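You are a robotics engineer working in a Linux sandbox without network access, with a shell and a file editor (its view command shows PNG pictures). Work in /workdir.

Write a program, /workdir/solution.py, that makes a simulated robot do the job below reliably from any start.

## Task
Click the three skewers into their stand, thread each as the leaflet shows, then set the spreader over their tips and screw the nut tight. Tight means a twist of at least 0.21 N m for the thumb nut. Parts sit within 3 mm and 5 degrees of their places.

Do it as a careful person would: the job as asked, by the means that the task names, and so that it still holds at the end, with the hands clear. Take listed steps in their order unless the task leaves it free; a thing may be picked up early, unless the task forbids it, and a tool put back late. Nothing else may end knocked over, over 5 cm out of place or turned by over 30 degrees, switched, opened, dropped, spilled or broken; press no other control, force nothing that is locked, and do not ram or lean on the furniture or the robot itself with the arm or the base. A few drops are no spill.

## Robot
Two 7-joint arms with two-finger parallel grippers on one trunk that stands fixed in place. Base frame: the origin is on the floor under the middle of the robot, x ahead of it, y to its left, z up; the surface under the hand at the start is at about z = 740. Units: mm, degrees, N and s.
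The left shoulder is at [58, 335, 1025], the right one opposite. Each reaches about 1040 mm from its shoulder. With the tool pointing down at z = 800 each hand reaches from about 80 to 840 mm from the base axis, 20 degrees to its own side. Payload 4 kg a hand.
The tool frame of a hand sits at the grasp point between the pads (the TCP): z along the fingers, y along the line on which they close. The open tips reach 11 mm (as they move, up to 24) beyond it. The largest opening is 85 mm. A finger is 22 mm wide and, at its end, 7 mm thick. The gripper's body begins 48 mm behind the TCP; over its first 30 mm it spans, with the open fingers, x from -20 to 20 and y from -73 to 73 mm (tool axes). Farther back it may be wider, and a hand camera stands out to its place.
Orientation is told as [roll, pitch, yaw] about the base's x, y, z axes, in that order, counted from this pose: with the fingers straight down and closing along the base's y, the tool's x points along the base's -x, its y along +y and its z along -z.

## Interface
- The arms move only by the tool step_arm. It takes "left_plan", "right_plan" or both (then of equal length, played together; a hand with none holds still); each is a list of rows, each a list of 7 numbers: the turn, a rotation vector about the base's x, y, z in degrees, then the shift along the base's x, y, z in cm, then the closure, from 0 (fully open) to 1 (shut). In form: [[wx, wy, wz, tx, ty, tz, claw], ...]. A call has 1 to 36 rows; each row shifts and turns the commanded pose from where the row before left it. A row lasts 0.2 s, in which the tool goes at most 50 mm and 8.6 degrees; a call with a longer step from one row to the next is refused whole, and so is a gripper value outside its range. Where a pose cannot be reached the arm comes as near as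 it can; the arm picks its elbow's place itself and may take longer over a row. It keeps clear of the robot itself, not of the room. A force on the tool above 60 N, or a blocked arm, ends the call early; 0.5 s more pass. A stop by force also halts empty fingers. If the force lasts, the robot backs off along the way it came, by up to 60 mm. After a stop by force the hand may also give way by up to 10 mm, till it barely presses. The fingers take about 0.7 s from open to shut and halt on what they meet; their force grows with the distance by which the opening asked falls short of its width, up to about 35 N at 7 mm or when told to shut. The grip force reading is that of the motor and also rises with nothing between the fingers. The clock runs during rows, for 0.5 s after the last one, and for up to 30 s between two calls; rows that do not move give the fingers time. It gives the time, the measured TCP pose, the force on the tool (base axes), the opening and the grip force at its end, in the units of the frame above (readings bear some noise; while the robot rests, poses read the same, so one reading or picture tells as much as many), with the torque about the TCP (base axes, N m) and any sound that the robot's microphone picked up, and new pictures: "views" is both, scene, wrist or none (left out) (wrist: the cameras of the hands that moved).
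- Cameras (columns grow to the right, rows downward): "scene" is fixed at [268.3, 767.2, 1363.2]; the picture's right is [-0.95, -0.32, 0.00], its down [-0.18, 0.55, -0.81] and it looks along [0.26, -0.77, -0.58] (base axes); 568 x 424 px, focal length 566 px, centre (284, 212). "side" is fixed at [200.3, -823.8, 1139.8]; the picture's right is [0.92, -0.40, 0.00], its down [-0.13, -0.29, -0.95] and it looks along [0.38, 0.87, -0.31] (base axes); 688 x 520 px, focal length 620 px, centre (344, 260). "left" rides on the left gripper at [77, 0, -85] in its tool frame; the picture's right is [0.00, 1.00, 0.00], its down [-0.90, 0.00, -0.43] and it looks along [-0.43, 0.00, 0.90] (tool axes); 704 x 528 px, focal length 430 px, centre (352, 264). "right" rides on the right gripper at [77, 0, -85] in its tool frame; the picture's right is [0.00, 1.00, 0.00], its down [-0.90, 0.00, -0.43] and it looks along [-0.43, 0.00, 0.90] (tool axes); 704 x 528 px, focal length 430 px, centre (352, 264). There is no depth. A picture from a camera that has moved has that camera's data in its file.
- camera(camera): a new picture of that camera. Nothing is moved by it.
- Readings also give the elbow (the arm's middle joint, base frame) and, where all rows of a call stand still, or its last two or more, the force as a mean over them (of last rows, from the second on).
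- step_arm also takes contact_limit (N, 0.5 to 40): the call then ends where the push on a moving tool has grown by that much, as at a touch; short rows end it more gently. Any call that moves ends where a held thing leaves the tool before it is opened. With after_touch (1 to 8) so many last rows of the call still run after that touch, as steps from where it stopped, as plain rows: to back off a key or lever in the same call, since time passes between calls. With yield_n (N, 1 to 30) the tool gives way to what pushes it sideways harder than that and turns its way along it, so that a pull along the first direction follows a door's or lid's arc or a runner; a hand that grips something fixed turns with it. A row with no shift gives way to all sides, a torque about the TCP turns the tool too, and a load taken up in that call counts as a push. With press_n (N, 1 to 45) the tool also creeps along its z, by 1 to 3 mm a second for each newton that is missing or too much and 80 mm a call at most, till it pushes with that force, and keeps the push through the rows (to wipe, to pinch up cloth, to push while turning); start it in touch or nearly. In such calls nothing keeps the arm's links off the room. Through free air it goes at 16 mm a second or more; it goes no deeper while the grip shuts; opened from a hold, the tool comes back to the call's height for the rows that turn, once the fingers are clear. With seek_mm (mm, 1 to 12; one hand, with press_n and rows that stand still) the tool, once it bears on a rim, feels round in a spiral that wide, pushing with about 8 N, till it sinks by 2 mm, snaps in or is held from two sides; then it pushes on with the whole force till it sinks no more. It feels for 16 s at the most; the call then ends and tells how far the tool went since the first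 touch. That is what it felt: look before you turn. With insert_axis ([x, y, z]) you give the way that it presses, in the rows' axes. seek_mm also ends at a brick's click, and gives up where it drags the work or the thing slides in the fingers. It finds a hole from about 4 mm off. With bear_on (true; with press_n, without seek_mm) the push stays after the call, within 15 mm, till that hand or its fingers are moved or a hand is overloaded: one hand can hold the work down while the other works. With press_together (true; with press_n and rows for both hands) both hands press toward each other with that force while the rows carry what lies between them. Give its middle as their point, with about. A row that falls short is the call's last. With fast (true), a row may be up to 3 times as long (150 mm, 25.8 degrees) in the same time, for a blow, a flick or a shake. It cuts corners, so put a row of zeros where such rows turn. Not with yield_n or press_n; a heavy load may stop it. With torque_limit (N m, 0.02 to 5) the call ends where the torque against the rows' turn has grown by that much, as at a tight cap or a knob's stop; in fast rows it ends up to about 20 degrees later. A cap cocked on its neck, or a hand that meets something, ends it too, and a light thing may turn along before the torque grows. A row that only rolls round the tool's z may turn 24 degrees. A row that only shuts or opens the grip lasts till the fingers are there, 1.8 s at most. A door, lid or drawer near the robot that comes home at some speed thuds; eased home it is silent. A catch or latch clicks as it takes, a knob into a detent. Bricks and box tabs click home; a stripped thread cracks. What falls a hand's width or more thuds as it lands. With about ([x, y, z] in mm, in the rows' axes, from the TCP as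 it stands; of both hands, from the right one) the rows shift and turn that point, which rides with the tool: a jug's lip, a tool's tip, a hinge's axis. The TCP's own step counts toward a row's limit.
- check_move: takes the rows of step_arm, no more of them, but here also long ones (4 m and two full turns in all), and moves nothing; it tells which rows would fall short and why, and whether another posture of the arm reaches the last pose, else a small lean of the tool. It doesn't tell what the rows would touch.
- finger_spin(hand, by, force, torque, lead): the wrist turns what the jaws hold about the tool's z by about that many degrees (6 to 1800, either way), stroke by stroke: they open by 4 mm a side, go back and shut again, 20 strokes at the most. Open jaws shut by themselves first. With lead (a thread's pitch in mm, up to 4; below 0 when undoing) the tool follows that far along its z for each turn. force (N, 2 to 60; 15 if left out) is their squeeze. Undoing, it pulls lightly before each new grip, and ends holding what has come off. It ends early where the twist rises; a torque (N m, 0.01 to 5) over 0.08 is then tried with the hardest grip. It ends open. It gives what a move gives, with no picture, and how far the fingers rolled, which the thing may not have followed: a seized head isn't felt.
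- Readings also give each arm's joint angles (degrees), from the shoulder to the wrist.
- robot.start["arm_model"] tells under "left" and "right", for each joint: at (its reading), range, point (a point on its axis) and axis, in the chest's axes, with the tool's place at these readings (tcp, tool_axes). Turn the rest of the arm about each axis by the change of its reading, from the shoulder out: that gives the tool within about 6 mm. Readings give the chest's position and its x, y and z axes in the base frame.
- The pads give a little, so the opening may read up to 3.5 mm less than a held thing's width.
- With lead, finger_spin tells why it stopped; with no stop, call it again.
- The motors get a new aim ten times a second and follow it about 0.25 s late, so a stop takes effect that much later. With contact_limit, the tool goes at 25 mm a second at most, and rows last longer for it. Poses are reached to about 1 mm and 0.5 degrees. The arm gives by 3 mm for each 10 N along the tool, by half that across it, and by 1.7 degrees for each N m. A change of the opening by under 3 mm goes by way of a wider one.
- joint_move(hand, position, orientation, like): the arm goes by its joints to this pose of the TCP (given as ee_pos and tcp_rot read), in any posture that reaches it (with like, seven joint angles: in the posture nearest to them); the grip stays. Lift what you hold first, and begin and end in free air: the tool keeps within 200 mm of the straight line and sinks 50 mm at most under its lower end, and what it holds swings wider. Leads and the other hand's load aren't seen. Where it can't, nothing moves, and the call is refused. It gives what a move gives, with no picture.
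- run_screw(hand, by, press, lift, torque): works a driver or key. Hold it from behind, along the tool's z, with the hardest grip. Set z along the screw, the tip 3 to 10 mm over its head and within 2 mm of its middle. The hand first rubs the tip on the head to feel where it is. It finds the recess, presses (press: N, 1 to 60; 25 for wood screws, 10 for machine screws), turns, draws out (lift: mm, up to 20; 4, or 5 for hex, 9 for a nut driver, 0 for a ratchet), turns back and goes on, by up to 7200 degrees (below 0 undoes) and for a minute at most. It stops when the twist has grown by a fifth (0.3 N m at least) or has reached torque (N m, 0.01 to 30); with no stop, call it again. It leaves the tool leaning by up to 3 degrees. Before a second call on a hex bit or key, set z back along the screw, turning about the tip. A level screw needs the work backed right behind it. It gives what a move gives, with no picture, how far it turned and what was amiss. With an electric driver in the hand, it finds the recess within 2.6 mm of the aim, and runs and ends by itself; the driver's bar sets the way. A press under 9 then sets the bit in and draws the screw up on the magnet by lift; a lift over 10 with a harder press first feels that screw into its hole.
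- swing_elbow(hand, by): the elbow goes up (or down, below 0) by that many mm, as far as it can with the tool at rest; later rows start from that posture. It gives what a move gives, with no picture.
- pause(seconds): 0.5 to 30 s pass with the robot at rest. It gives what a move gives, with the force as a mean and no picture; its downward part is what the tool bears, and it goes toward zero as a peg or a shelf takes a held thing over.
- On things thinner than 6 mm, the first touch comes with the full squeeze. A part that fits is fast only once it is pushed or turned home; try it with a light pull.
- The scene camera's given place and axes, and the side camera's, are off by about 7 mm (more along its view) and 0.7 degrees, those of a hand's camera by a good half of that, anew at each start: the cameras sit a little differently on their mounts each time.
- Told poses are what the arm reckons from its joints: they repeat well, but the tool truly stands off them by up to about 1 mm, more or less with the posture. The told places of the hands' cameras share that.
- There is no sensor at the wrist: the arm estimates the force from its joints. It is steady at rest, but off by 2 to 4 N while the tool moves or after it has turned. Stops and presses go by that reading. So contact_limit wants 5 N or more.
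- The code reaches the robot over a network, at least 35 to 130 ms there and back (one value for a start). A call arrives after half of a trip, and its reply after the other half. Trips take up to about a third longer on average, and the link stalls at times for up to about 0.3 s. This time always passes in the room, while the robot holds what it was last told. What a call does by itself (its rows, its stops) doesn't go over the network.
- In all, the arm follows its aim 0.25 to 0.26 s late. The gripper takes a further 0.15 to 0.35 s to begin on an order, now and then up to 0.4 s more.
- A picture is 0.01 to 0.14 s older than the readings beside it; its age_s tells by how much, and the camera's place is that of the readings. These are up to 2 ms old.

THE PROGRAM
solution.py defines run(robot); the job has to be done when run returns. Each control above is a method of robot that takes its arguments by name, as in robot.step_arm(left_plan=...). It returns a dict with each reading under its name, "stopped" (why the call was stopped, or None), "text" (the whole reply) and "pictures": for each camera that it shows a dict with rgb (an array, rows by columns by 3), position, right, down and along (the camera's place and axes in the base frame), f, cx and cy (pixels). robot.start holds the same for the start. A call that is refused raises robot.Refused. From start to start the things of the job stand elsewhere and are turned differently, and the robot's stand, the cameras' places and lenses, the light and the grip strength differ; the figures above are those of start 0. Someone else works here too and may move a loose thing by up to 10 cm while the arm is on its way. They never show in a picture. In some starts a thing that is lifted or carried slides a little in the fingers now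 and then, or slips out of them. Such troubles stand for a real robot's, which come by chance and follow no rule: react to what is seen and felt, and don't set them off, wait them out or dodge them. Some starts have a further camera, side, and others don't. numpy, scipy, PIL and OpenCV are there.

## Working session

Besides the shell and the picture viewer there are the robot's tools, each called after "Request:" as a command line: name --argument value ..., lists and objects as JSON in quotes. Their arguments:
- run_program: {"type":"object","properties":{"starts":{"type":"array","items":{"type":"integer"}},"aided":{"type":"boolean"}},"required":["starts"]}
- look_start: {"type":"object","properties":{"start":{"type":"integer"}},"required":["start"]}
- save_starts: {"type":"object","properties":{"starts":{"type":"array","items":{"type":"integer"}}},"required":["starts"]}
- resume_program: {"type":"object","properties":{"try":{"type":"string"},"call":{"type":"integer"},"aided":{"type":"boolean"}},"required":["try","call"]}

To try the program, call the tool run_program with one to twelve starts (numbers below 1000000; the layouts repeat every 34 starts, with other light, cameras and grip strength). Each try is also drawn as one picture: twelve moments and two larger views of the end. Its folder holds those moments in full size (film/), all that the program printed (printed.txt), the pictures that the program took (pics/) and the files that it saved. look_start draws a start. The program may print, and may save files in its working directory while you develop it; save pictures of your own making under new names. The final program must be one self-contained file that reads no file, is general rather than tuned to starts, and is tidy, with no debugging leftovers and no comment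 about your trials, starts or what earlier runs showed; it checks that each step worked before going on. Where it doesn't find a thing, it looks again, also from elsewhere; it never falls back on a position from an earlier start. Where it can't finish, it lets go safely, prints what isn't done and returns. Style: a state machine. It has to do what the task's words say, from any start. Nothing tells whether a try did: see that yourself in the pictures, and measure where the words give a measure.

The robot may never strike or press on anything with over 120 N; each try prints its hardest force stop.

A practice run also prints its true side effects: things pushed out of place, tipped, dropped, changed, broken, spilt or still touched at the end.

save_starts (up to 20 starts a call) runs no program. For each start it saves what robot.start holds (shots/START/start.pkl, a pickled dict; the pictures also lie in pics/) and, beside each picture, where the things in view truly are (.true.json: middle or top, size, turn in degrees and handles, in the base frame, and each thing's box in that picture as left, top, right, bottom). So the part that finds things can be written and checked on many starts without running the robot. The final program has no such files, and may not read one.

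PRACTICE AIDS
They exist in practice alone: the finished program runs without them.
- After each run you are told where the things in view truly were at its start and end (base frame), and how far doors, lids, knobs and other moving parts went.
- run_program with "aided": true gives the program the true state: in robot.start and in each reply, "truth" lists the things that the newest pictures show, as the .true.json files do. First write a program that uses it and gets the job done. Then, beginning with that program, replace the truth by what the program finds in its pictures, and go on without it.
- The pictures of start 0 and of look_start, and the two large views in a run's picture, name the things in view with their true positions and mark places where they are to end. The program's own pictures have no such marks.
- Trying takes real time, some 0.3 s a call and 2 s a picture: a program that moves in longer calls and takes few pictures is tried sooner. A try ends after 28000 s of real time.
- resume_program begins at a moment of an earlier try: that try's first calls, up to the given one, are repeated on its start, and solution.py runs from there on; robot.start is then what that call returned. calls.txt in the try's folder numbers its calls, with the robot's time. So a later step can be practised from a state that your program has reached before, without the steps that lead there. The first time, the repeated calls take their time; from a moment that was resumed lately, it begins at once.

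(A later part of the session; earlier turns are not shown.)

View /workdir/view/a.png

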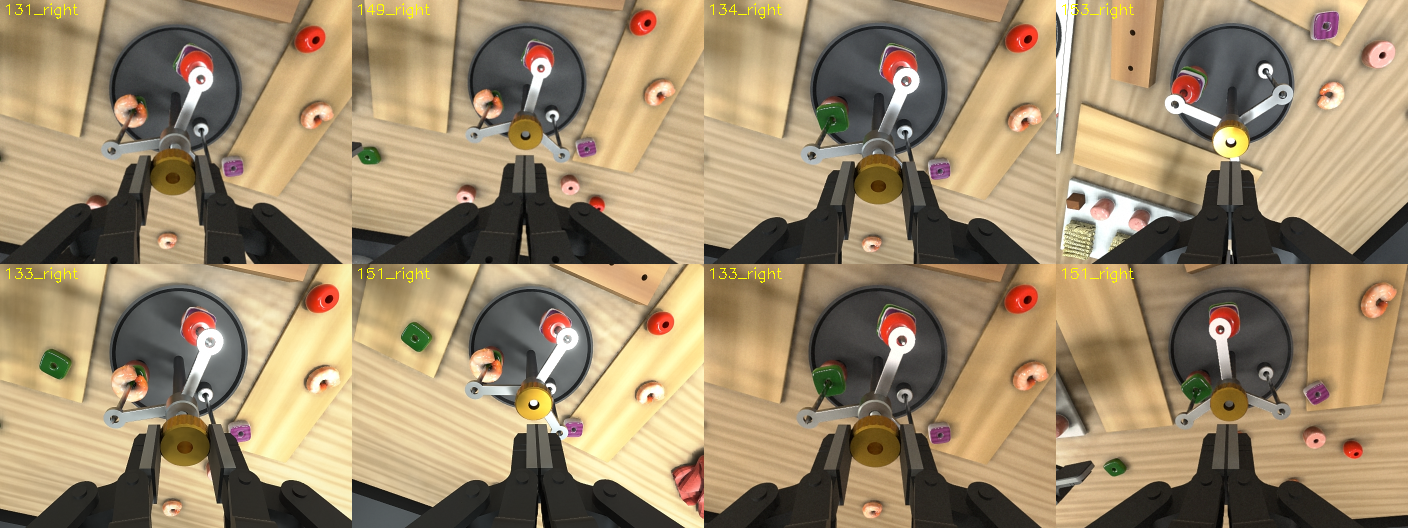

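```bash
cd /workdir && cat build.sh && cat src/p1.py src/p2.py
```

```text
cd /workdir; cat src/p[0-9]*.py > dev/sol.py
"""Assembles the skewer stand: three skewers, five layers of food, the spreader and the thumb nut.

Everything is found with the two hand cameras by fitting the parts' outlines to the pictures.
Units are mm, degrees and N, in the robot's base frame.
"""
import copy
import itertools
from dataclasses import dataclass, field

import cv2
import numpy as np
from scipy import ndimage
from scipy.spatial.transform import Rotation

TABLE = 740.0
UP = np.array([0.0, 0.0, 1.0])
SIDES = {"left": 1, "right": -1}


# ---------------------------------------------------------------- geometry

def unit(v):
    return v / (np.linalg.norm(v, axis=-1, keepdims=True) + 1e-12)


def wrap(angle, period=360.0):
    return (angle + period / 2) % period - period / 2


def azimuth(v):
    return np.degrees(np.arctan2(v[1], v[0]))


def toward(angle):
    """Level unit vectors at the given azimuths."""
    a = np.radians(angle)
    return np.stack([np.cos(a), np.sin(a), 0 * a], -1)


def turn(rotvec):
    return Rotation.from_rotvec(rotvec, degrees=True).as_matrix()


def rotvec_of(matrix):
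    return Rotation.from_matrix(matrix).as_rotvec(degrees=True)


def angle_between(a, b):
    return np.degrees(np.arctan2(np.linalg.norm(np.cross(a, b)), np.dot(a, b)))


def swing(a, b):
    """The shortest rotation that takes direction a to direction b."""
    return turn(unit(np.cross(a, b)) * angle_between(a, b))


def apart(a, b):
    """Level distance between two points."""
    return float(np.hypot(a[0] - b[0], a[1] - b[1]))


def at_height(point, z):
    return np.array([point[0], point[1], z], float)


def attitude(heading, tilt):
    """Tool axes with the fingers down, leaning by tilt toward heading, the camera on that side."""
    return turn(UP * heading) @ turn([0, -tilt, 0]) @ np.diag([1.0, -1.0, -1.0])


class Frame:
    """A rigid pose: axes R (as columns) and origin p. Called on local points, it places them."""

    def __init__(self, R, p):
        self.R, self.p = np.array(R, float), np.array(p, float)

    def __call__(self, points):
        return np.asarray(points) @ self.R.T + self.p

    def __matmul__(self, other):
        return Frame(self.R @ other.R, self(other.p))

    def __add__(self, shift):
        return Frame(self.R, self.p + shift)

    def inverse(self):
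        return Frame(self.R.T, -self.R.T @ self.p)

    @property
    def axis(self):
        return self.R[:, 2]

    @property
    def yaw(self):
        return azimuth(self.R[:, 0])

    @property
    def lean(self):
        """Angle between the z axis and the plumb line, whichever end is up."""
        return 90 - abs(90 - angle_between(self.axis, UP))


def upright(point, yaw=0.0):
    return Frame(turn(UP * yaw), point)


# ---------------------------------------------------------------- the hand's shape

def fingertip(opening):
    """How far the finger ends lie beyond the TCP; they swing forward as they close."""
    return np.sqrt(57.5 ** 2 - (opening / 2 - 5.6) ** 2) - 33.0


def finger_boxes(opening):
    """Both fingers and their links as boxes (x range, y range, z range) in the tool frame."""
    y, z = opening / 2, fingertip(opening)
    one = [(11, y, y + 7.5, z - 37.5, z - 3), (8, y, y + 7.5, z - 3, z), (8, y + 7, y + 14, z - 40, z - 8),
           (20, y + 1, y + 16, -62, z - 38), (14, y + 14, y + 33, -62, z - 43)]
    return [((-x, x), (s * y0, s * y1), (z0, z1)) for x, y0, y1, z0, z1 in one for s in (1, -1)]


# ---------------------------------------------------------------- pictures

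WOOD = np.exp([0.18, 0.0, -0.26])    # the colour to which each camera's table wood is balanced
WOOD_HUE = (WOOD[0] - 1) / (1 - WOOD[2])
LIGHT, RED, YELLOW = range(3)


@dataclass
class Camera:
    mount: Frame
    gain: np.ndarray = field(default_factory=lambda: np.ones(3))


class View:
    """A hand camera's picture as three layers: light, red (zero on wood and greys) and yellow."""

    def __init__(self, picture, camera, tool, opening):
        self.rgb = np.asarray(picture["rgb"])
        self.f, self.centre = picture["f"], np.array([picture["cx"], picture["cy"]]) - 0.5
        self.camera, self.tool, self.opening = camera, tool, opening
        self.develop()

    def develop(self):
        self.frame = self.tool @ self.camera.mount
        self.eye = self.frame.p
        r, g, b = (self.rgb * self.camera.gain).astype(np.float32).transpose(2, 0, 1)
        red = r - g - WOOD_HUE * (g - b)
        red = np.where(self.rgb[..., 0] > 247, np.maximum(red, 0), red)
        red[self.rgb[..., 1] > 247] = 0
        self.layers = cv2.GaussianBlur(np.dstack([(r + g + b) / 3, red, g - b]).astype(np.float32), (0, 0), 0.7)
        fingers = np.zeros(self.rgb.shape[:2], np.uint8)
        for box in finger_boxes(self.opening):
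            corners = self.project(self.tool(list(itertools.product(*box))))
            cv2.fillConvexPoly(fingers, cv2.convexHull(np.int32(corners)), 1)
        self.free = 1 - cv2.dilate(fingers, np.ones((7, 7), np.uint8))

    def depth(self, points):
        return (np.asarray(points) - self.eye) @ self.frame.axis

    def project(self, points):
        local = (np.asarray(points) - self.eye) @ self.frame.R
        return self.centre + self.f * local[..., :2] / np.maximum(local[..., 2:], 1.0)

    def sample(self, pixels, image=None):
        pixels = np.float32(np.clip(pixels, -9, 9999))
        return cv2.remap(self.layers if image is None else image, pixels[..., 0], pixels[..., 1],
                         cv2.INTER_LINEAR, borderMode=cv2.BORDER_REPLICATE)

    def shows(self, points):
        """Which points fall inside the picture and clear of the fingers."""
        u, v = np.moveaxis(np.rint(self.project(points)).astype(int), -1, 0)
        rows, columns = self.free.shape
        inside = (u > 2) & (u < columns - 3) & (v > 2) & (v < rows - 3)
        return inside & (self.free[v.clip(0, rows - 1), u.clip(0, columns - 1)] > 0)

    def colours(self, points):
        """Light, and red and yellow as shares of it, at a grid of points."""
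        values = self.sample(self.project(points))
        values[..., 1:] /= values[..., :1] + 20
        return values


# ---------------------------------------------------------------- fitting outlines to pictures

# How the layers change on crossing an edge inward, scaled so that a clear edge scores 1 or more.
CUES = {"dark": (-36, 0, 0), "bright": (36, 0, 0), "red": (0, 75, 0), "green": (0, -45, 0),
        "yellow": (-15, 0, 70), "any": (28, 30, 40)}


@dataclass
class Fit:
    pose: Frame
    supports: list    # per view, the share of the visible outline that lies on an edge
    spread: np.ndarray    # standard errors of the shift and the turn

    @property
    def support(self):
        return float(np.mean(self.supports))


def trace(view, points, tangents, cue, reach):
    """Looks across an outline, reach mm to both sides, for the picture's edge.

    Seen from the camera, an outline runs anticlockwise round its inside. Gives the outward
    normals, the edge's offsets along them, its strengths and the size of a pixel.
    """
    normals = unit(np.cross(points - view.eye, tangents))
    pixels = view.project(points)
    along = unit(view.project(points + 0.1 * tangents) - pixels)
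    across = np.stack([-along[:, 1], along[:, 0]], 1)
    size = 0.1 / np.maximum(((view.project(points + 0.1 * normals) - pixels) * across).sum(1), 1e-3)
    width = np.maximum(reach / size, 1.5)[:, None]
    half = int(2 * min(width.max(), 60)) + 3
    steps = np.arange(-half, half + 1) / 2
    profile = view.sample(pixels[:, None] + steps[:, None] * across[:, None])
    profile /= profile[..., :1].mean(1, keepdims=True) + 30
    change, steps = (profile[:, :-2] - profile[:, 2:]) * CUES[cue], steps[1:-1]
    score = np.linalg.norm(change, axis=2) if cue == "any" else change.sum(2)
    peak = (score[:, 1:-1] >= score[:, :-2]) & (score[:, 1:-1] > score[:, 2:]) & (abs(steps[1:-1]) <= width)
    rated = peak * np.sqrt(score[:, 1:-1].clip(0)) * np.exp(-(steps[1:-1] / width) ** 2)
    rows, best = np.arange(len(points)), rated.argmax(1)
    before, top, after = score[rows, best], score[rows, best + 1], score[rows, best + 2]
    offset = steps[best + 1] + 0.25 * (after - before) / np.maximum(2 * top - before - after, 1e-6)
    found = rated[rows, best] > 0
    return normals, np.where(found, offset * size, 0), np.where(found, top, 0), size


def fit(views, outline, start, freedom, reaches=(5, 4, 2.5, 1.5, 1, 0.6)):
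    """The pose near start at which the outline lies best on the edges of all views.

    outline(eye) lists (points, tangents, cue) in the part's frame. freedom is the expected
    error of start: three shifts and three turns, along the base's axes.
    """
    pose, stiffness = start, np.diag(1 / np.square(np.array(freedom, float)))
    for reach in reaches:
        found = []
        for index, view in enumerate(views):
            for points, tangents, cue in outline(pose.inverse()(view.eye)):
                points, tangents = pose(points), tangents @ pose.R.T
                seen = view.shows(points)
                if seen.any():
                    normals, *edge = trace(view, points[seen], tangents[seen], cue, reach)
                    levers = np.radians(np.cross(points[seen] - pose.p, normals))
                    found.append(np.column_stack([normals, levers, *edge, np.full(len(normals), index)]))
        if not found:
            return Fit(pose, [0.0] * len(views), np.array(freedom, float))
        table = np.vstack(found)
        slopes, (offset, strength, size, source) = table[:, :6], table[:, 6:].T
        gone, step = np.r_[pose.p - start.p, rotvec_of(pose.R @ start.R.T)], np.zeros(6)
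        for tolerance in (1.0, 0.5, 0.3, 0.3):
            miss = (offset - slopes @ step) / np.maximum(tolerance * reach, 0.6 * size)
            weight = strength.clip(0, 1) ** 2 / (1 + miss ** 2) ** 2 / (size ** 2 + 0.05)
            normal = slopes.T @ (slopes * weight[:, None]) + stiffness
            step = np.linalg.solve(normal, slopes.T @ (weight * offset) - stiffness @ gone)
        pose = Frame(turn(step[3:]) @ pose.R, pose.p + step[:3])
    on_edge = (2 * strength - 1).clip(0, 1) * np.exp(-((offset - slopes @ step) / (0.5 + size)) ** 2)
    supports = [on_edge[source == i].sum() / max((source == i).sum(), 12) for i in range(len(views))]
    return Fit(pose, supports, np.sqrt(np.diag(np.linalg.inv(normal))))


def best_fit(views, outline, starts, freedom, reach=5.0):
    """Tries several starts roughly and refines the most promising ones."""
    rough = [fit(views, outline, s, freedom, (reach, 0.6 * reach, 1.5)) for s in starts]
    rough.sort(key=lambda f: -f.support)
    return max((fit(views, outline, f.pose, freedom, (2, 1.2, 0.7)) for f in rough[:2]), key=lambda f: f.support)


def line(a, b, count):
    points = np.linspace(a, b, count)
    return points, np.tile(unit(points[-1] - points[0]), (count, 1))


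def loop(points):
    return points, unit(np.roll(points, -1, 0) - np.roll(points, 1, 0))


def circle(centre, radius, count=24):
    return loop(np.asarray(centre) + radius * toward(np.arange(count) * 360 / count))


def join(curves, cue):
    return np.vstack([c[0] for c in curves]), np.vstack([c[1] for c in curves]), cue


def silhouette(vertices, eye, count=64):
    """The outline of a convex body as seen from eye."""
    axes = swing(UP, unit(eye - vertices.mean(0)))
    local = (vertices - eye) @ axes
    flat = 1000 * local[:, :2] / -local[:, 2:]
    order = cv2.convexHull(np.float32(flat), returnPoints=False)[:, 0]
    order = np.append(order, order[0])
    way = np.r_[0, np.cumsum(np.linalg.norm(np.diff(flat[order], axis=0), axis=1))]
    stations = np.arange(count) * way[-1] / count
    return loop(np.column_stack([np.interp(stations, way, c) for c in vertices[order].T]))


# ---------------------------------------------------------------- calibration

def pad_outline(opening):
    """The edges of the two finger pads that a hand's own camera sees, in the tool frame."""
    y, z = opening / 2, fingertip(opening)
    dark = [((-11, y, z - 35), (-11, y, z - 7)), ((-5, y, z), (5, y, z)),
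            ((9.5, y + 1.5, z - 1.7), (9.5, y + 5.5, z - 1.7))]
    bright = [((11, y + 1.4, z - 36), (11, y + 1.4, z - 6)), ((11, y + 6.5, z - 16), (11, y + 6.5, z - 36)),
              ((11, y + 6, z - 37.5), (11, y + 2, z - 37.5))]
    mirror = np.array([1, -1, 1])
    edges = [join([line(*ends, 14) for a, b in lines for ends in ((b, a), (mirror * a, mirror * b))], cue)
             for lines, cue in ((dark, "dark"), (bright, "bright"))]
    return lambda eye: edges


def calibrate(camera, views):
    """Balances a camera's colours on the table and finds its true mount from the open fingers."""
    pixels = np.vstack([cv2.blur(v.rgb, (3, 3))[::4, ::4].reshape(-1, 3) for v in views]).astype(float)
    pixels = pixels[(pixels[:, 1] > 80) & (pixels.max(1) < 245) & (pixels[:, 0] > 1.12 * pixels[:, 2])]
    camera.gain = WOOD / np.median(pixels / pixels[:, 1:2], 0)
    from_tool = [copy.copy(v) for v in views]
    for view in from_tool:
        view.tool = upright(np.zeros(3))
        view.develop()
        view.free[:] = 1
    outline = pad_outline(views[0].opening)
    starts = [upright(camera.mount.R @ shift) for shift in itertools.product((-7, 0, 7), repeat=3)]
    rough = max((fit(from_tool, outline, s, [9, 9, 9, 0.05, 0.05, 0.05], (7, 5, 3, 2, 1, 0.5)) for s in starts),
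                key=lambda f: f.support)
    best = fit(from_tool, outline, rough.pose, [9, 9, 9, 2, 2, 2], (0.8, 0.5, 0.3, 0.3))
    if best.support < 0.7:
        return False
    camera.mount = best.pose.inverse() @ camera.mount
    for view in views:
        view.develop()
    return True
```

```bash
cd /workdir && cat src/p3.py
```

```text
# ---------------------------------------------------------------- the parts

AROUND = np.arange(0.0, 360.0, 10.0)
SOCKETS = 52 * toward(np.array([0.0, 120.0, 240.0]))    # in the frame of the stand, and of the spreader
SOCKET_TOP, SOCKET_FLOOR, SHOULDER, STUD_TOP = 28.0, 7.5, 128.0, 155.0
SKEWER_LENGTH, SKEWER_POINT = 129.0, 13.0
BLOCK_HOLES = np.array([[-42.0, 0, 14], [0, 0, 14], [42, 0, 14]])
BLOCK_DEPTH = 24.0


def body(section, profile):
    """Vertices of a solid: the section's radii, drawn in by each (inset, height) of the profile."""
    radii = np.broadcast_to(section, AROUND.shape)
    return np.vstack([(radii - inset)[:, None] * toward(AROUND) + UP * z for inset, z in profile])


def rounded(height, radius):
    return [(radius * (1 - np.cos(a)), side * (height / 2 - radius + radius * np.sin(a)))
            for a in np.radians([0, 20, 40, 65, 90]) for side in (1, -1)]


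def squircle(half):
    return half / (abs(toward(AROUND)) ** 4.8).sum(1) ** (1 / 4.8)


def facing(curve, eye):
    """A level loop drawn on a part's top, moved to its underside when the eye is there."""
    points, tangents = curve
    return (points, tangents) if eye[2] > 0 else (points * [1, 1, -1], -tangents)


def solid_outline(vertices, cue, hole=None):
    """A convex part's silhouette and, given its (radius, height), the mouth of its hole."""
    def outline(eye):
        edges = [(*silhouette(vertices, eye), cue)]
        if hole and abs(unit(eye)[2]) > 0.4:
            edges.append((*facing(circle(UP * hole[1], hole[0], 16), eye), "dark"))
        return edges
    return outline


def flanks(foot, low, high, eye, count):
    """Both edges of an upright round rod between two (radius, height) stations."""
    side = unit(np.cross(UP, eye - foot))
    (r0, z0), (r1, z1) = low, high
    return [line(foot + r0 * side + z0 * UP, foot + r1 * side + z1 * UP, count),
            line(foot - r1 * side + z1 * UP, foot - r0 * side + z0 * UP, count)]


def skewer_outline(hidden):
    """A skewer about its middle, point up, with the lowest hidden mm left out."""
    half, centre = SKEWER_LENGTH / 2, np.zeros(3)

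    def outline(eye):
        shaft = flanks(centre, (2.5, hidden - half), (2.5, half - SKEWER_POINT), eye, 36)
        return [join(shaft + flanks(centre, (2.4, half - SKEWER_POINT), (0.7, half - 1), eye, 8), "dark")]
    return outline


def nut_outline(eye):
    return [join([facing(circle(UP * 8, 13.6, 40), eye), facing(circle(UP * 8, 4.1), eye)], "any")]


def block_outline(eye):
    return [(*silhouette(BLOCK_BODY, eye, 40), "any"), (*silhouette(BLOCK_BODY[1::2], eye, 40), "any"),
            join([circle(hole, 3.2, 10) for hole in BLOCK_HOLES], "dark")]


def spreader_outline(eye):
    curves = [circle(UP * 7.5, 11.0), circle(UP * 7.5, 4.15, 12)]
    for ring in SOCKETS:
        out, level = unit(ring), UP * -3.7
        side = 4.3 * np.cross(UP, out)
        rim = circle(ring + level, 8.5)
        clear = (rim[0] - ring) @ out > -6
        curves += [(rim[0][clear], rim[1][clear]), circle(ring + level, 3.3, 10),
                   line(18 * out - side + level, 42 * out - side + level, 8),
                   line(42 * out + side + level, 18 * out + side + level, 8)]
    return [join(curves, "any")]


def stand_outline(bare, skewered):
    """The stand's dish and post, the sockets that no food covers and the skewers above their food."""
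    def outline(eye):
        rods = flanks(np.zeros(3), (6.5, 30), (6.5, SHOULDER - 3), eye, 12)
        for index, level in skewered.items():
            rods += flanks(SOCKETS[index], (2.5, level + 2), (2.5, SOCKET_FLOOR + SKEWER_LENGTH - SKEWER_POINT), eye, 10)
        edges = [(*silhouette(DISH, eye, 140), "dark"), join(rods, "dark")]
        if bare:
            edges.append(join([circle(SOCKETS[index] + UP * SOCKET_TOP, 9.3) for index in bare], "bright"))
        return edges
    return outline


@dataclass(eq=False)
class Kind:
    """A kind of loose part, described about its middle with its hole along z."""
    name: str
    width: float    # between the pads
    height: float
    period: float    # the turn about z after which it looks the same; 0 for a round part
    shape: np.ndarray
    outline: object
    colour: object = None    # tells from (light, red, yellow) where the part may be
    mark: tuple = (11, 26)    # radius of its coloured patch, and of a ring that is clear of that colour
    mark_at: tuple = (0, 0, 0)
    bites: tuple = ()    # how far the pads may reach below its middle, best first


DISH = np.vstack([circle(UP * z, 85, 120)[0] for z in (0.5, 14)])
BLOCK_BODY = np.array(list(itertools.product((-62, 62), (-24, 24), (-14, 14))), float)
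SAUSAGE_BODY = body(16.3, rounded(21, 2.8))
PEPPER_BODY = body(squircle(15.7), rounded(10, 2.3))
ONION_SKIN = body(squircle(14.2), [(0, 5.5)])
TOMATO_BODY = body(14.3, [(4.3 * (z / 12) ** 2 + 0.4 * (z / 12) ** 4, z) for z in range(-12, 13, 2)])
SHRIMP_CURL = [21.1, 21.3, 21.7, 22.0, 21.6, 20.9, 20.7, 20.3, 20.0, 19.4, 18.8, 17.8, 16.8, 15.6, 14.5, 13.6, 14.5, 20.5]
SHRIMP_BODY = body(np.interp(AROUND - 4.5, AROUND[::2], SHRIMP_CURL, period=360), rounded(8.2, 4.1))
SPREADER_BODY = np.vstack([body(12, [(0, 7.5)])] + [body(8.5, [(0, -7.5)]) + ring for ring in SOCKETS])

SAUSAGE = Kind("sausage", 33.5, 21, 0, SAUSAGE_BODY, solid_outline(SAUSAGE_BODY, "red", (3.95, 9.7)),
               lambda l, r, y: (r > 0.07) & (r < 0.5) & (y < 0.14) & (y > -0.02), bites=(8.5, 6, 3.5))
PEPPER = Kind("pepper", 32, 10, 90, PEPPER_BODY, solid_outline(PEPPER_BODY, "green"),
              lambda l, r, y: (r < -0.05) & (r < -y), bites=(4.6, 3.2, 1.8))
SHRIMP = Kind("shrimp", 40, 13, 360, SHRIMP_BODY * [1, 1, 1.6], solid_outline(SHRIMP_BODY, "red", (4.3, 0.5)),
              lambda l, r, y: (r > 0.15) & (r < 0.85) & (y > 0.2), (4.5, 24), (2.5, -8.5, 0), bites=(6.8, 5.5, 4.2))
ONION = Kind("onion", 30, 13, 90, body(squircle(15), rounded(13, 2)), solid_outline(ONION_SKIN, "red"),
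             lambda l, r, y: (r > 0.1) & (y < -0.03), bites=(5.6, 4, 2.5, 1))
TOMATO = Kind("tomato", 28.4, 24, 0, TOMATO_BODY, solid_outline(TOMATO_BODY, "red", (3.9, 11.9)),
              lambda l, r, y: (r > 0.75) & (y > 0.1), bites=(9, 7, 5))
NUT = Kind("nut", 28.9, 16, 0, body(14.3, [(0, 8), (0, -8)]), nut_outline,
           lambda l, r, y: (y > 0.4) & (r > -0.9 * y) & (r < 0.15), bites=(3.5, 1.5))
SPREADER = Kind("spreader", 24, 15, 120, SPREADER_BODY, spreader_outline,
                lambda l, r, y: (abs(r) < 0.08) & (y < 0.12), (10, 28), bites=(2, 0.5))
BLOCK = Kind("block", 44, 28, 180, BLOCK_BODY, block_outline,
             lambda l, r, y: (r > 0.03) & (r < 0.25) & (y > 0.2), (45, 85))
SKEWER = Kind("skewer", 4.8, SKEWER_LENGTH, 0, body(2.5, [(0, z) for z in np.linspace(-64.5, 64.5, 9)]),
              skewer_outline(0))
LAYERS = (SAUSAGE, PEPPER, SHRIMP, ONION, TOMATO)    # the leaflet's order, from the bottom up


@dataclass(eq=False)
class Thing:
    kind: Kind
    pose: Frame
    support: float = 1.0
    misses: int = 0


# ---------------------------------------------------------------- finding things on the table

CELL = 1.5
CORNER = np.array([180.0, -620.0])
GRID = np.dstack([*np.meshgrid(np.arange(CORNER[0], 1040, CELL), np.arange(CORNER[1], 620, CELL), indexing="ij")])
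GRID = np.dstack([GRID, np.full(GRID.shape[:2], TABLE)])
BOARD = 6.0


def cells(points):
    index = np.rint((np.asarray(points)[..., :2] - CORNER) / CELL).astype(int)
    return index[..., 0].clip(0, GRID.shape[0] - 1), index[..., 1].clip(0, GRID.shape[1] - 1)


def disc(radius, hollow=0.0):
    span = np.arange(-int(radius / CELL), int(radius / CELL) + 1) * CELL
    distance = np.hypot(*np.meshgrid(span, span))
    return np.uint8((distance <= radius) & (distance >= hollow))


def share(mask, kernel):
    return cv2.filter2D(np.float32(mask), -1, np.float32(kernel / kernel.sum()))


def regions(mask, opening, least_area):
    """Contours of the mask's large patches, once everything thinner than the opening is gone."""
    mask = cv2.morphologyEx(np.uint8(mask), cv2.MORPH_OPEN, disc(opening / 2))
    contours = cv2.findContours(mask, cv2.RETR_EXTERNAL, cv2.CHAIN_APPROX_NONE)[0]
    return [c for c in contours if cv2.contourArea(c) * CELL ** 2 > least_area]


def filled(polygon):
    return cv2.fillPoly(np.zeros(GRID.shape[:2], np.uint8), [np.int32(np.rint(polygon))], 1) > 0


def mosaic(views):
    """The table from above as (light, red, yellow), and where it was seen."""
    total, weights = 0, 1e-30
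    for view in views:
        ground = GRID + UP * BOARD
        burnt = view.sample(view.project(ground), view.rgb).max(2) > 247
        nearness = np.exp(-np.linalg.norm(GRID[..., :2] - view.eye[:2], axis=2) / 40)
        weight = (view.shows(ground) * nearness * np.where(burnt, 0.003, 1))[..., None]
        total, weights = total + view.colours(ground) * weight, weights + weight
    return cv2.GaussianBlur(total / weights, (0, 0), 0.7).transpose(2, 0, 1), weights[..., 0] > 1e-20


def find_boards(views, red, yellow):
    """Corners of the cutting boards, whose wood is yellower than the table's."""
    corners = np.array([[150, 57, 0], [-150, 57, 0], [-150, -57, 0], [150, -57, 0]], float)
    edges = [join([line(a, b, 30) for a, b in zip(corners, np.roll(corners, -1, 0))], "yellow")]
    wood = (yellow > 0.15) & (yellow < 0.37) & (abs(red + 0.04) < 0.07)
    evidence = np.float32(wood * ((yellow - np.median(yellow[wood]) - 0.03) / 0.02).clip(-1, 1))[::2, ::2]
    span = np.arange(-60, 61) * 2 * CELL
    offsets = np.dstack([*np.meshgrid(span, span, indexing="ij"), np.zeros((121, 121))])
    scores = []
    for yaw in range(0, 180, 3):
        beyond = (abs(offsets @ turn(UP * yaw)) - corners[0])[..., :2].max(2)
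        scores.append(share(evidence, beyond < 0) - 0.5 * share(evidence, (beyond > 0) & (beyond < 12)))
    scores, boards = np.array(scores), []
    while scores.max() > 0.4 and len(boards) < 2:
        k, i, j = np.unravel_index(scores.argmax(), scores.shape)
        start = upright(GRID[2 * i, 2 * j] + UP * BOARD, 3 * k)
        boards.append(fit(views, lambda eye: edges, start, [4, 4, 0.01, 0.01, 0.01, 2]).pose(corners))
        scores[:, (abs(start.inverse()(GRID[::2, ::2])) - 1.8 * corners[0])[..., :2].max(2) < 0] = 0
    return boards


class Terrain:
    """Heights over the table of what is not handled: boards, tray, cloth, leaflets and the like."""

    def __init__(self, views):
        (light, red, yellow), seen = mosaic(views)
        dark = seen & (light < 0.62 * np.median(light[seen])) & (abs(yellow) < 0.1) & (abs(red) < 0.15)
        roundness = share(dark, disc(82)) - share(dark | ~seen, disc(105, 90))
        self.dish = GRID[np.unravel_index(roundness.argmax(), seen.shape)] if roundness.max() > 0.4 else None
        self.ground = np.zeros(seen.shape, np.float32)
        for corners in find_boards(views, red, yellow):
            self.ground[filled((corners[:, 1::-1] - CORNER[::-1]) / CELL)] = BOARD
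        self.heights, self.foreign = self.ground.copy(), ~seen
        if self.dish is None:
            return
        elsewhere = seen & (np.linalg.norm(GRID - self.dish, axis=2) > 95)
        for contour in regions(elsewhere & (red > 0.35), 8, 4000):
            self.foreign |= filled(contour)
            self.heights[filled(contour)] = 30
        for contour in regions(elsewhere & (yellow < 0.125) & (abs(red) < 0.06), 8, 4500):
            patch = filled(cv2.convexHull(contour))
            inside = ndimage.distance_transform_edt(patch) * CELL
            behind = GRID[..., 0] - GRID[..., 0][patch].min()
            stands_up = GRID[..., 0][patch].min() > self.dish[0] + 100
            self.heights[patch] = (8 + 1.8 * behind if stands_up else np.where(inside > 12, 32, 8))[patch]
            self.foreign |= patch


def resting_poses(kind, point, tumbled=False):
    """Poses to try for a part whose coloured patch is seen at point."""
    yaws = np.arange(0, kind.period, 15 if kind in (SPREADER, BLOCK) else 30) if kind.period else [0]
    turns = [turn(UP * yaw) for yaw in yaws]
    if tumbled and kind in (SAUSAGE, TOMATO, NUT):
        turns += [turn(toward(a) * lean) for lean, step in ((22, 60), (55, 45), (88, 45)) for a in range(0, 360, step)]
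    if tumbled and kind is SHRIMP:
        turns += [R @ turn([0, 180, 0]) for R in turns]
    slack = (-9, 0, 9) if kind is BLOCK else (0,)
    return [Frame(R, point - R @ kind.mark_at + s * R[:, 0]) for R in turns for s in slack]


def spot(view, kinds, terrain, allowed):
    """The parts of these kinds that a view shows within the allowed cells."""
    rows, columns = np.nonzero(allowed[::8, ::8] & view.shows(GRID[::8, ::8]))
    if not len(rows):
        return []
    window = tuple(slice(max(8 * i.min() - 60, 0), 8 * i.max() + 60) for i in (rows, columns))
    level = GRID[window] + UP * 14
    seen, colours = view.shows(level), view.colours(level).transpose(2, 0, 1)
    things = []
    for kind in kinds:
        mask = seen & kind.colour(*colours)
        score = share(mask, disc(kind.mark[0])) - share(mask, disc(kind.mark[1] + 5, kind.mark[1]))
        score = cv2.GaussianBlur(score, (0, 0), 2)
        peaks = (score > 0.3) & (score == ndimage.maximum_filter(score, 21)) & allowed[window]
        for point in level[peaks][np.argsort(-score[peaks])[:12]]:
            height = TABLE + terrain.ground[cells(point)] + kind.height / 2
            point = view.eye + (point - view.eye) * (height - view.eye[2]) / (point[2] - view.eye[2])
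            found = best_fit([view], kind.outline, resting_poses(kind, point), [6, 6, 0.4, 1, 1, 20], 8 if kind is BLOCK else 5)
            if found.support < 0.75 and kind in LAYERS + (NUT,):
                tipped = best_fit([view], kind.outline, resting_poses(kind, point, True), [6, 6, 1, 15, 15, 20])
                found = tipped if tipped.support > found.support + 0.08 else found
            if found.support > 0.55 and view.shows(found.pose(kind.shape)).mean() > 0.8:
                things.append(Thing(kind, found.pose, found.support))
    return things


def distinct(things):
    """Keeps the clearest sighting of each spot."""
    kept = []
    for thing in sorted(things, key=lambda t: -t.support):
        if all(apart(thing.pose.p, other.pose.p) > 20 for other in kept):
            kept.append(thing)
    return kept


def find_stand(views, dish):
    """The bare stand's pose, from the rough place of its dish."""
    views = [v for v in views if v.shows(DISH + dish).mean() > 0.5]
    starts = [upright(dish, yaw) for yaw in range(-60, 60, 8)]
    return best_fit(views, stand_outline(range(3), {}), starts, [8, 8, 0.3, 0.05, 0.05, 10], 7) if views else None


def measure(views, thing, terrain):
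    """A loose part's exact pose from close views, the last of which counts most; None if it is not there."""
    kind, pose = thing.kind, thing.pose
    starts = [pose] + [Frame(turn(toward(a) * 16) @ swing(pose.axis, UP) @ pose.R, pose.p) for a in range(0, 360, 90)]
    if pose.lean > 35 or thing.support < 0.75:
        starts += resting_poses(kind, pose(kind.mark_at), tumbled=True)
    pose = best_fit(views, kind.outline, starts, [5, 5, 4, 12, 12, 15], 4).pose
    if pose.lean < 7:
        near = terrain.ground[cells(circle(pose.p, 5, 8)[0])]
        ground = near[abs(pose.p[2] - kind.height / 2 - TABLE - near).argmin()]
        level = TABLE + ground + kind.height / 2
        level = level if abs(level - pose.p[2]) < 3.5 else pose.p[2]
        pose = Frame(swing(pose.axis, UP * np.sign(pose.axis[2])) @ pose.R, at_height(pose.p, level))
    found = fit(views[-1:], kind.outline, pose, [3, 3, 0.01, 0.01, 0.01, 10], (3, 2, 1, 0.6))
    return found if found.support > 0.45 else None
```

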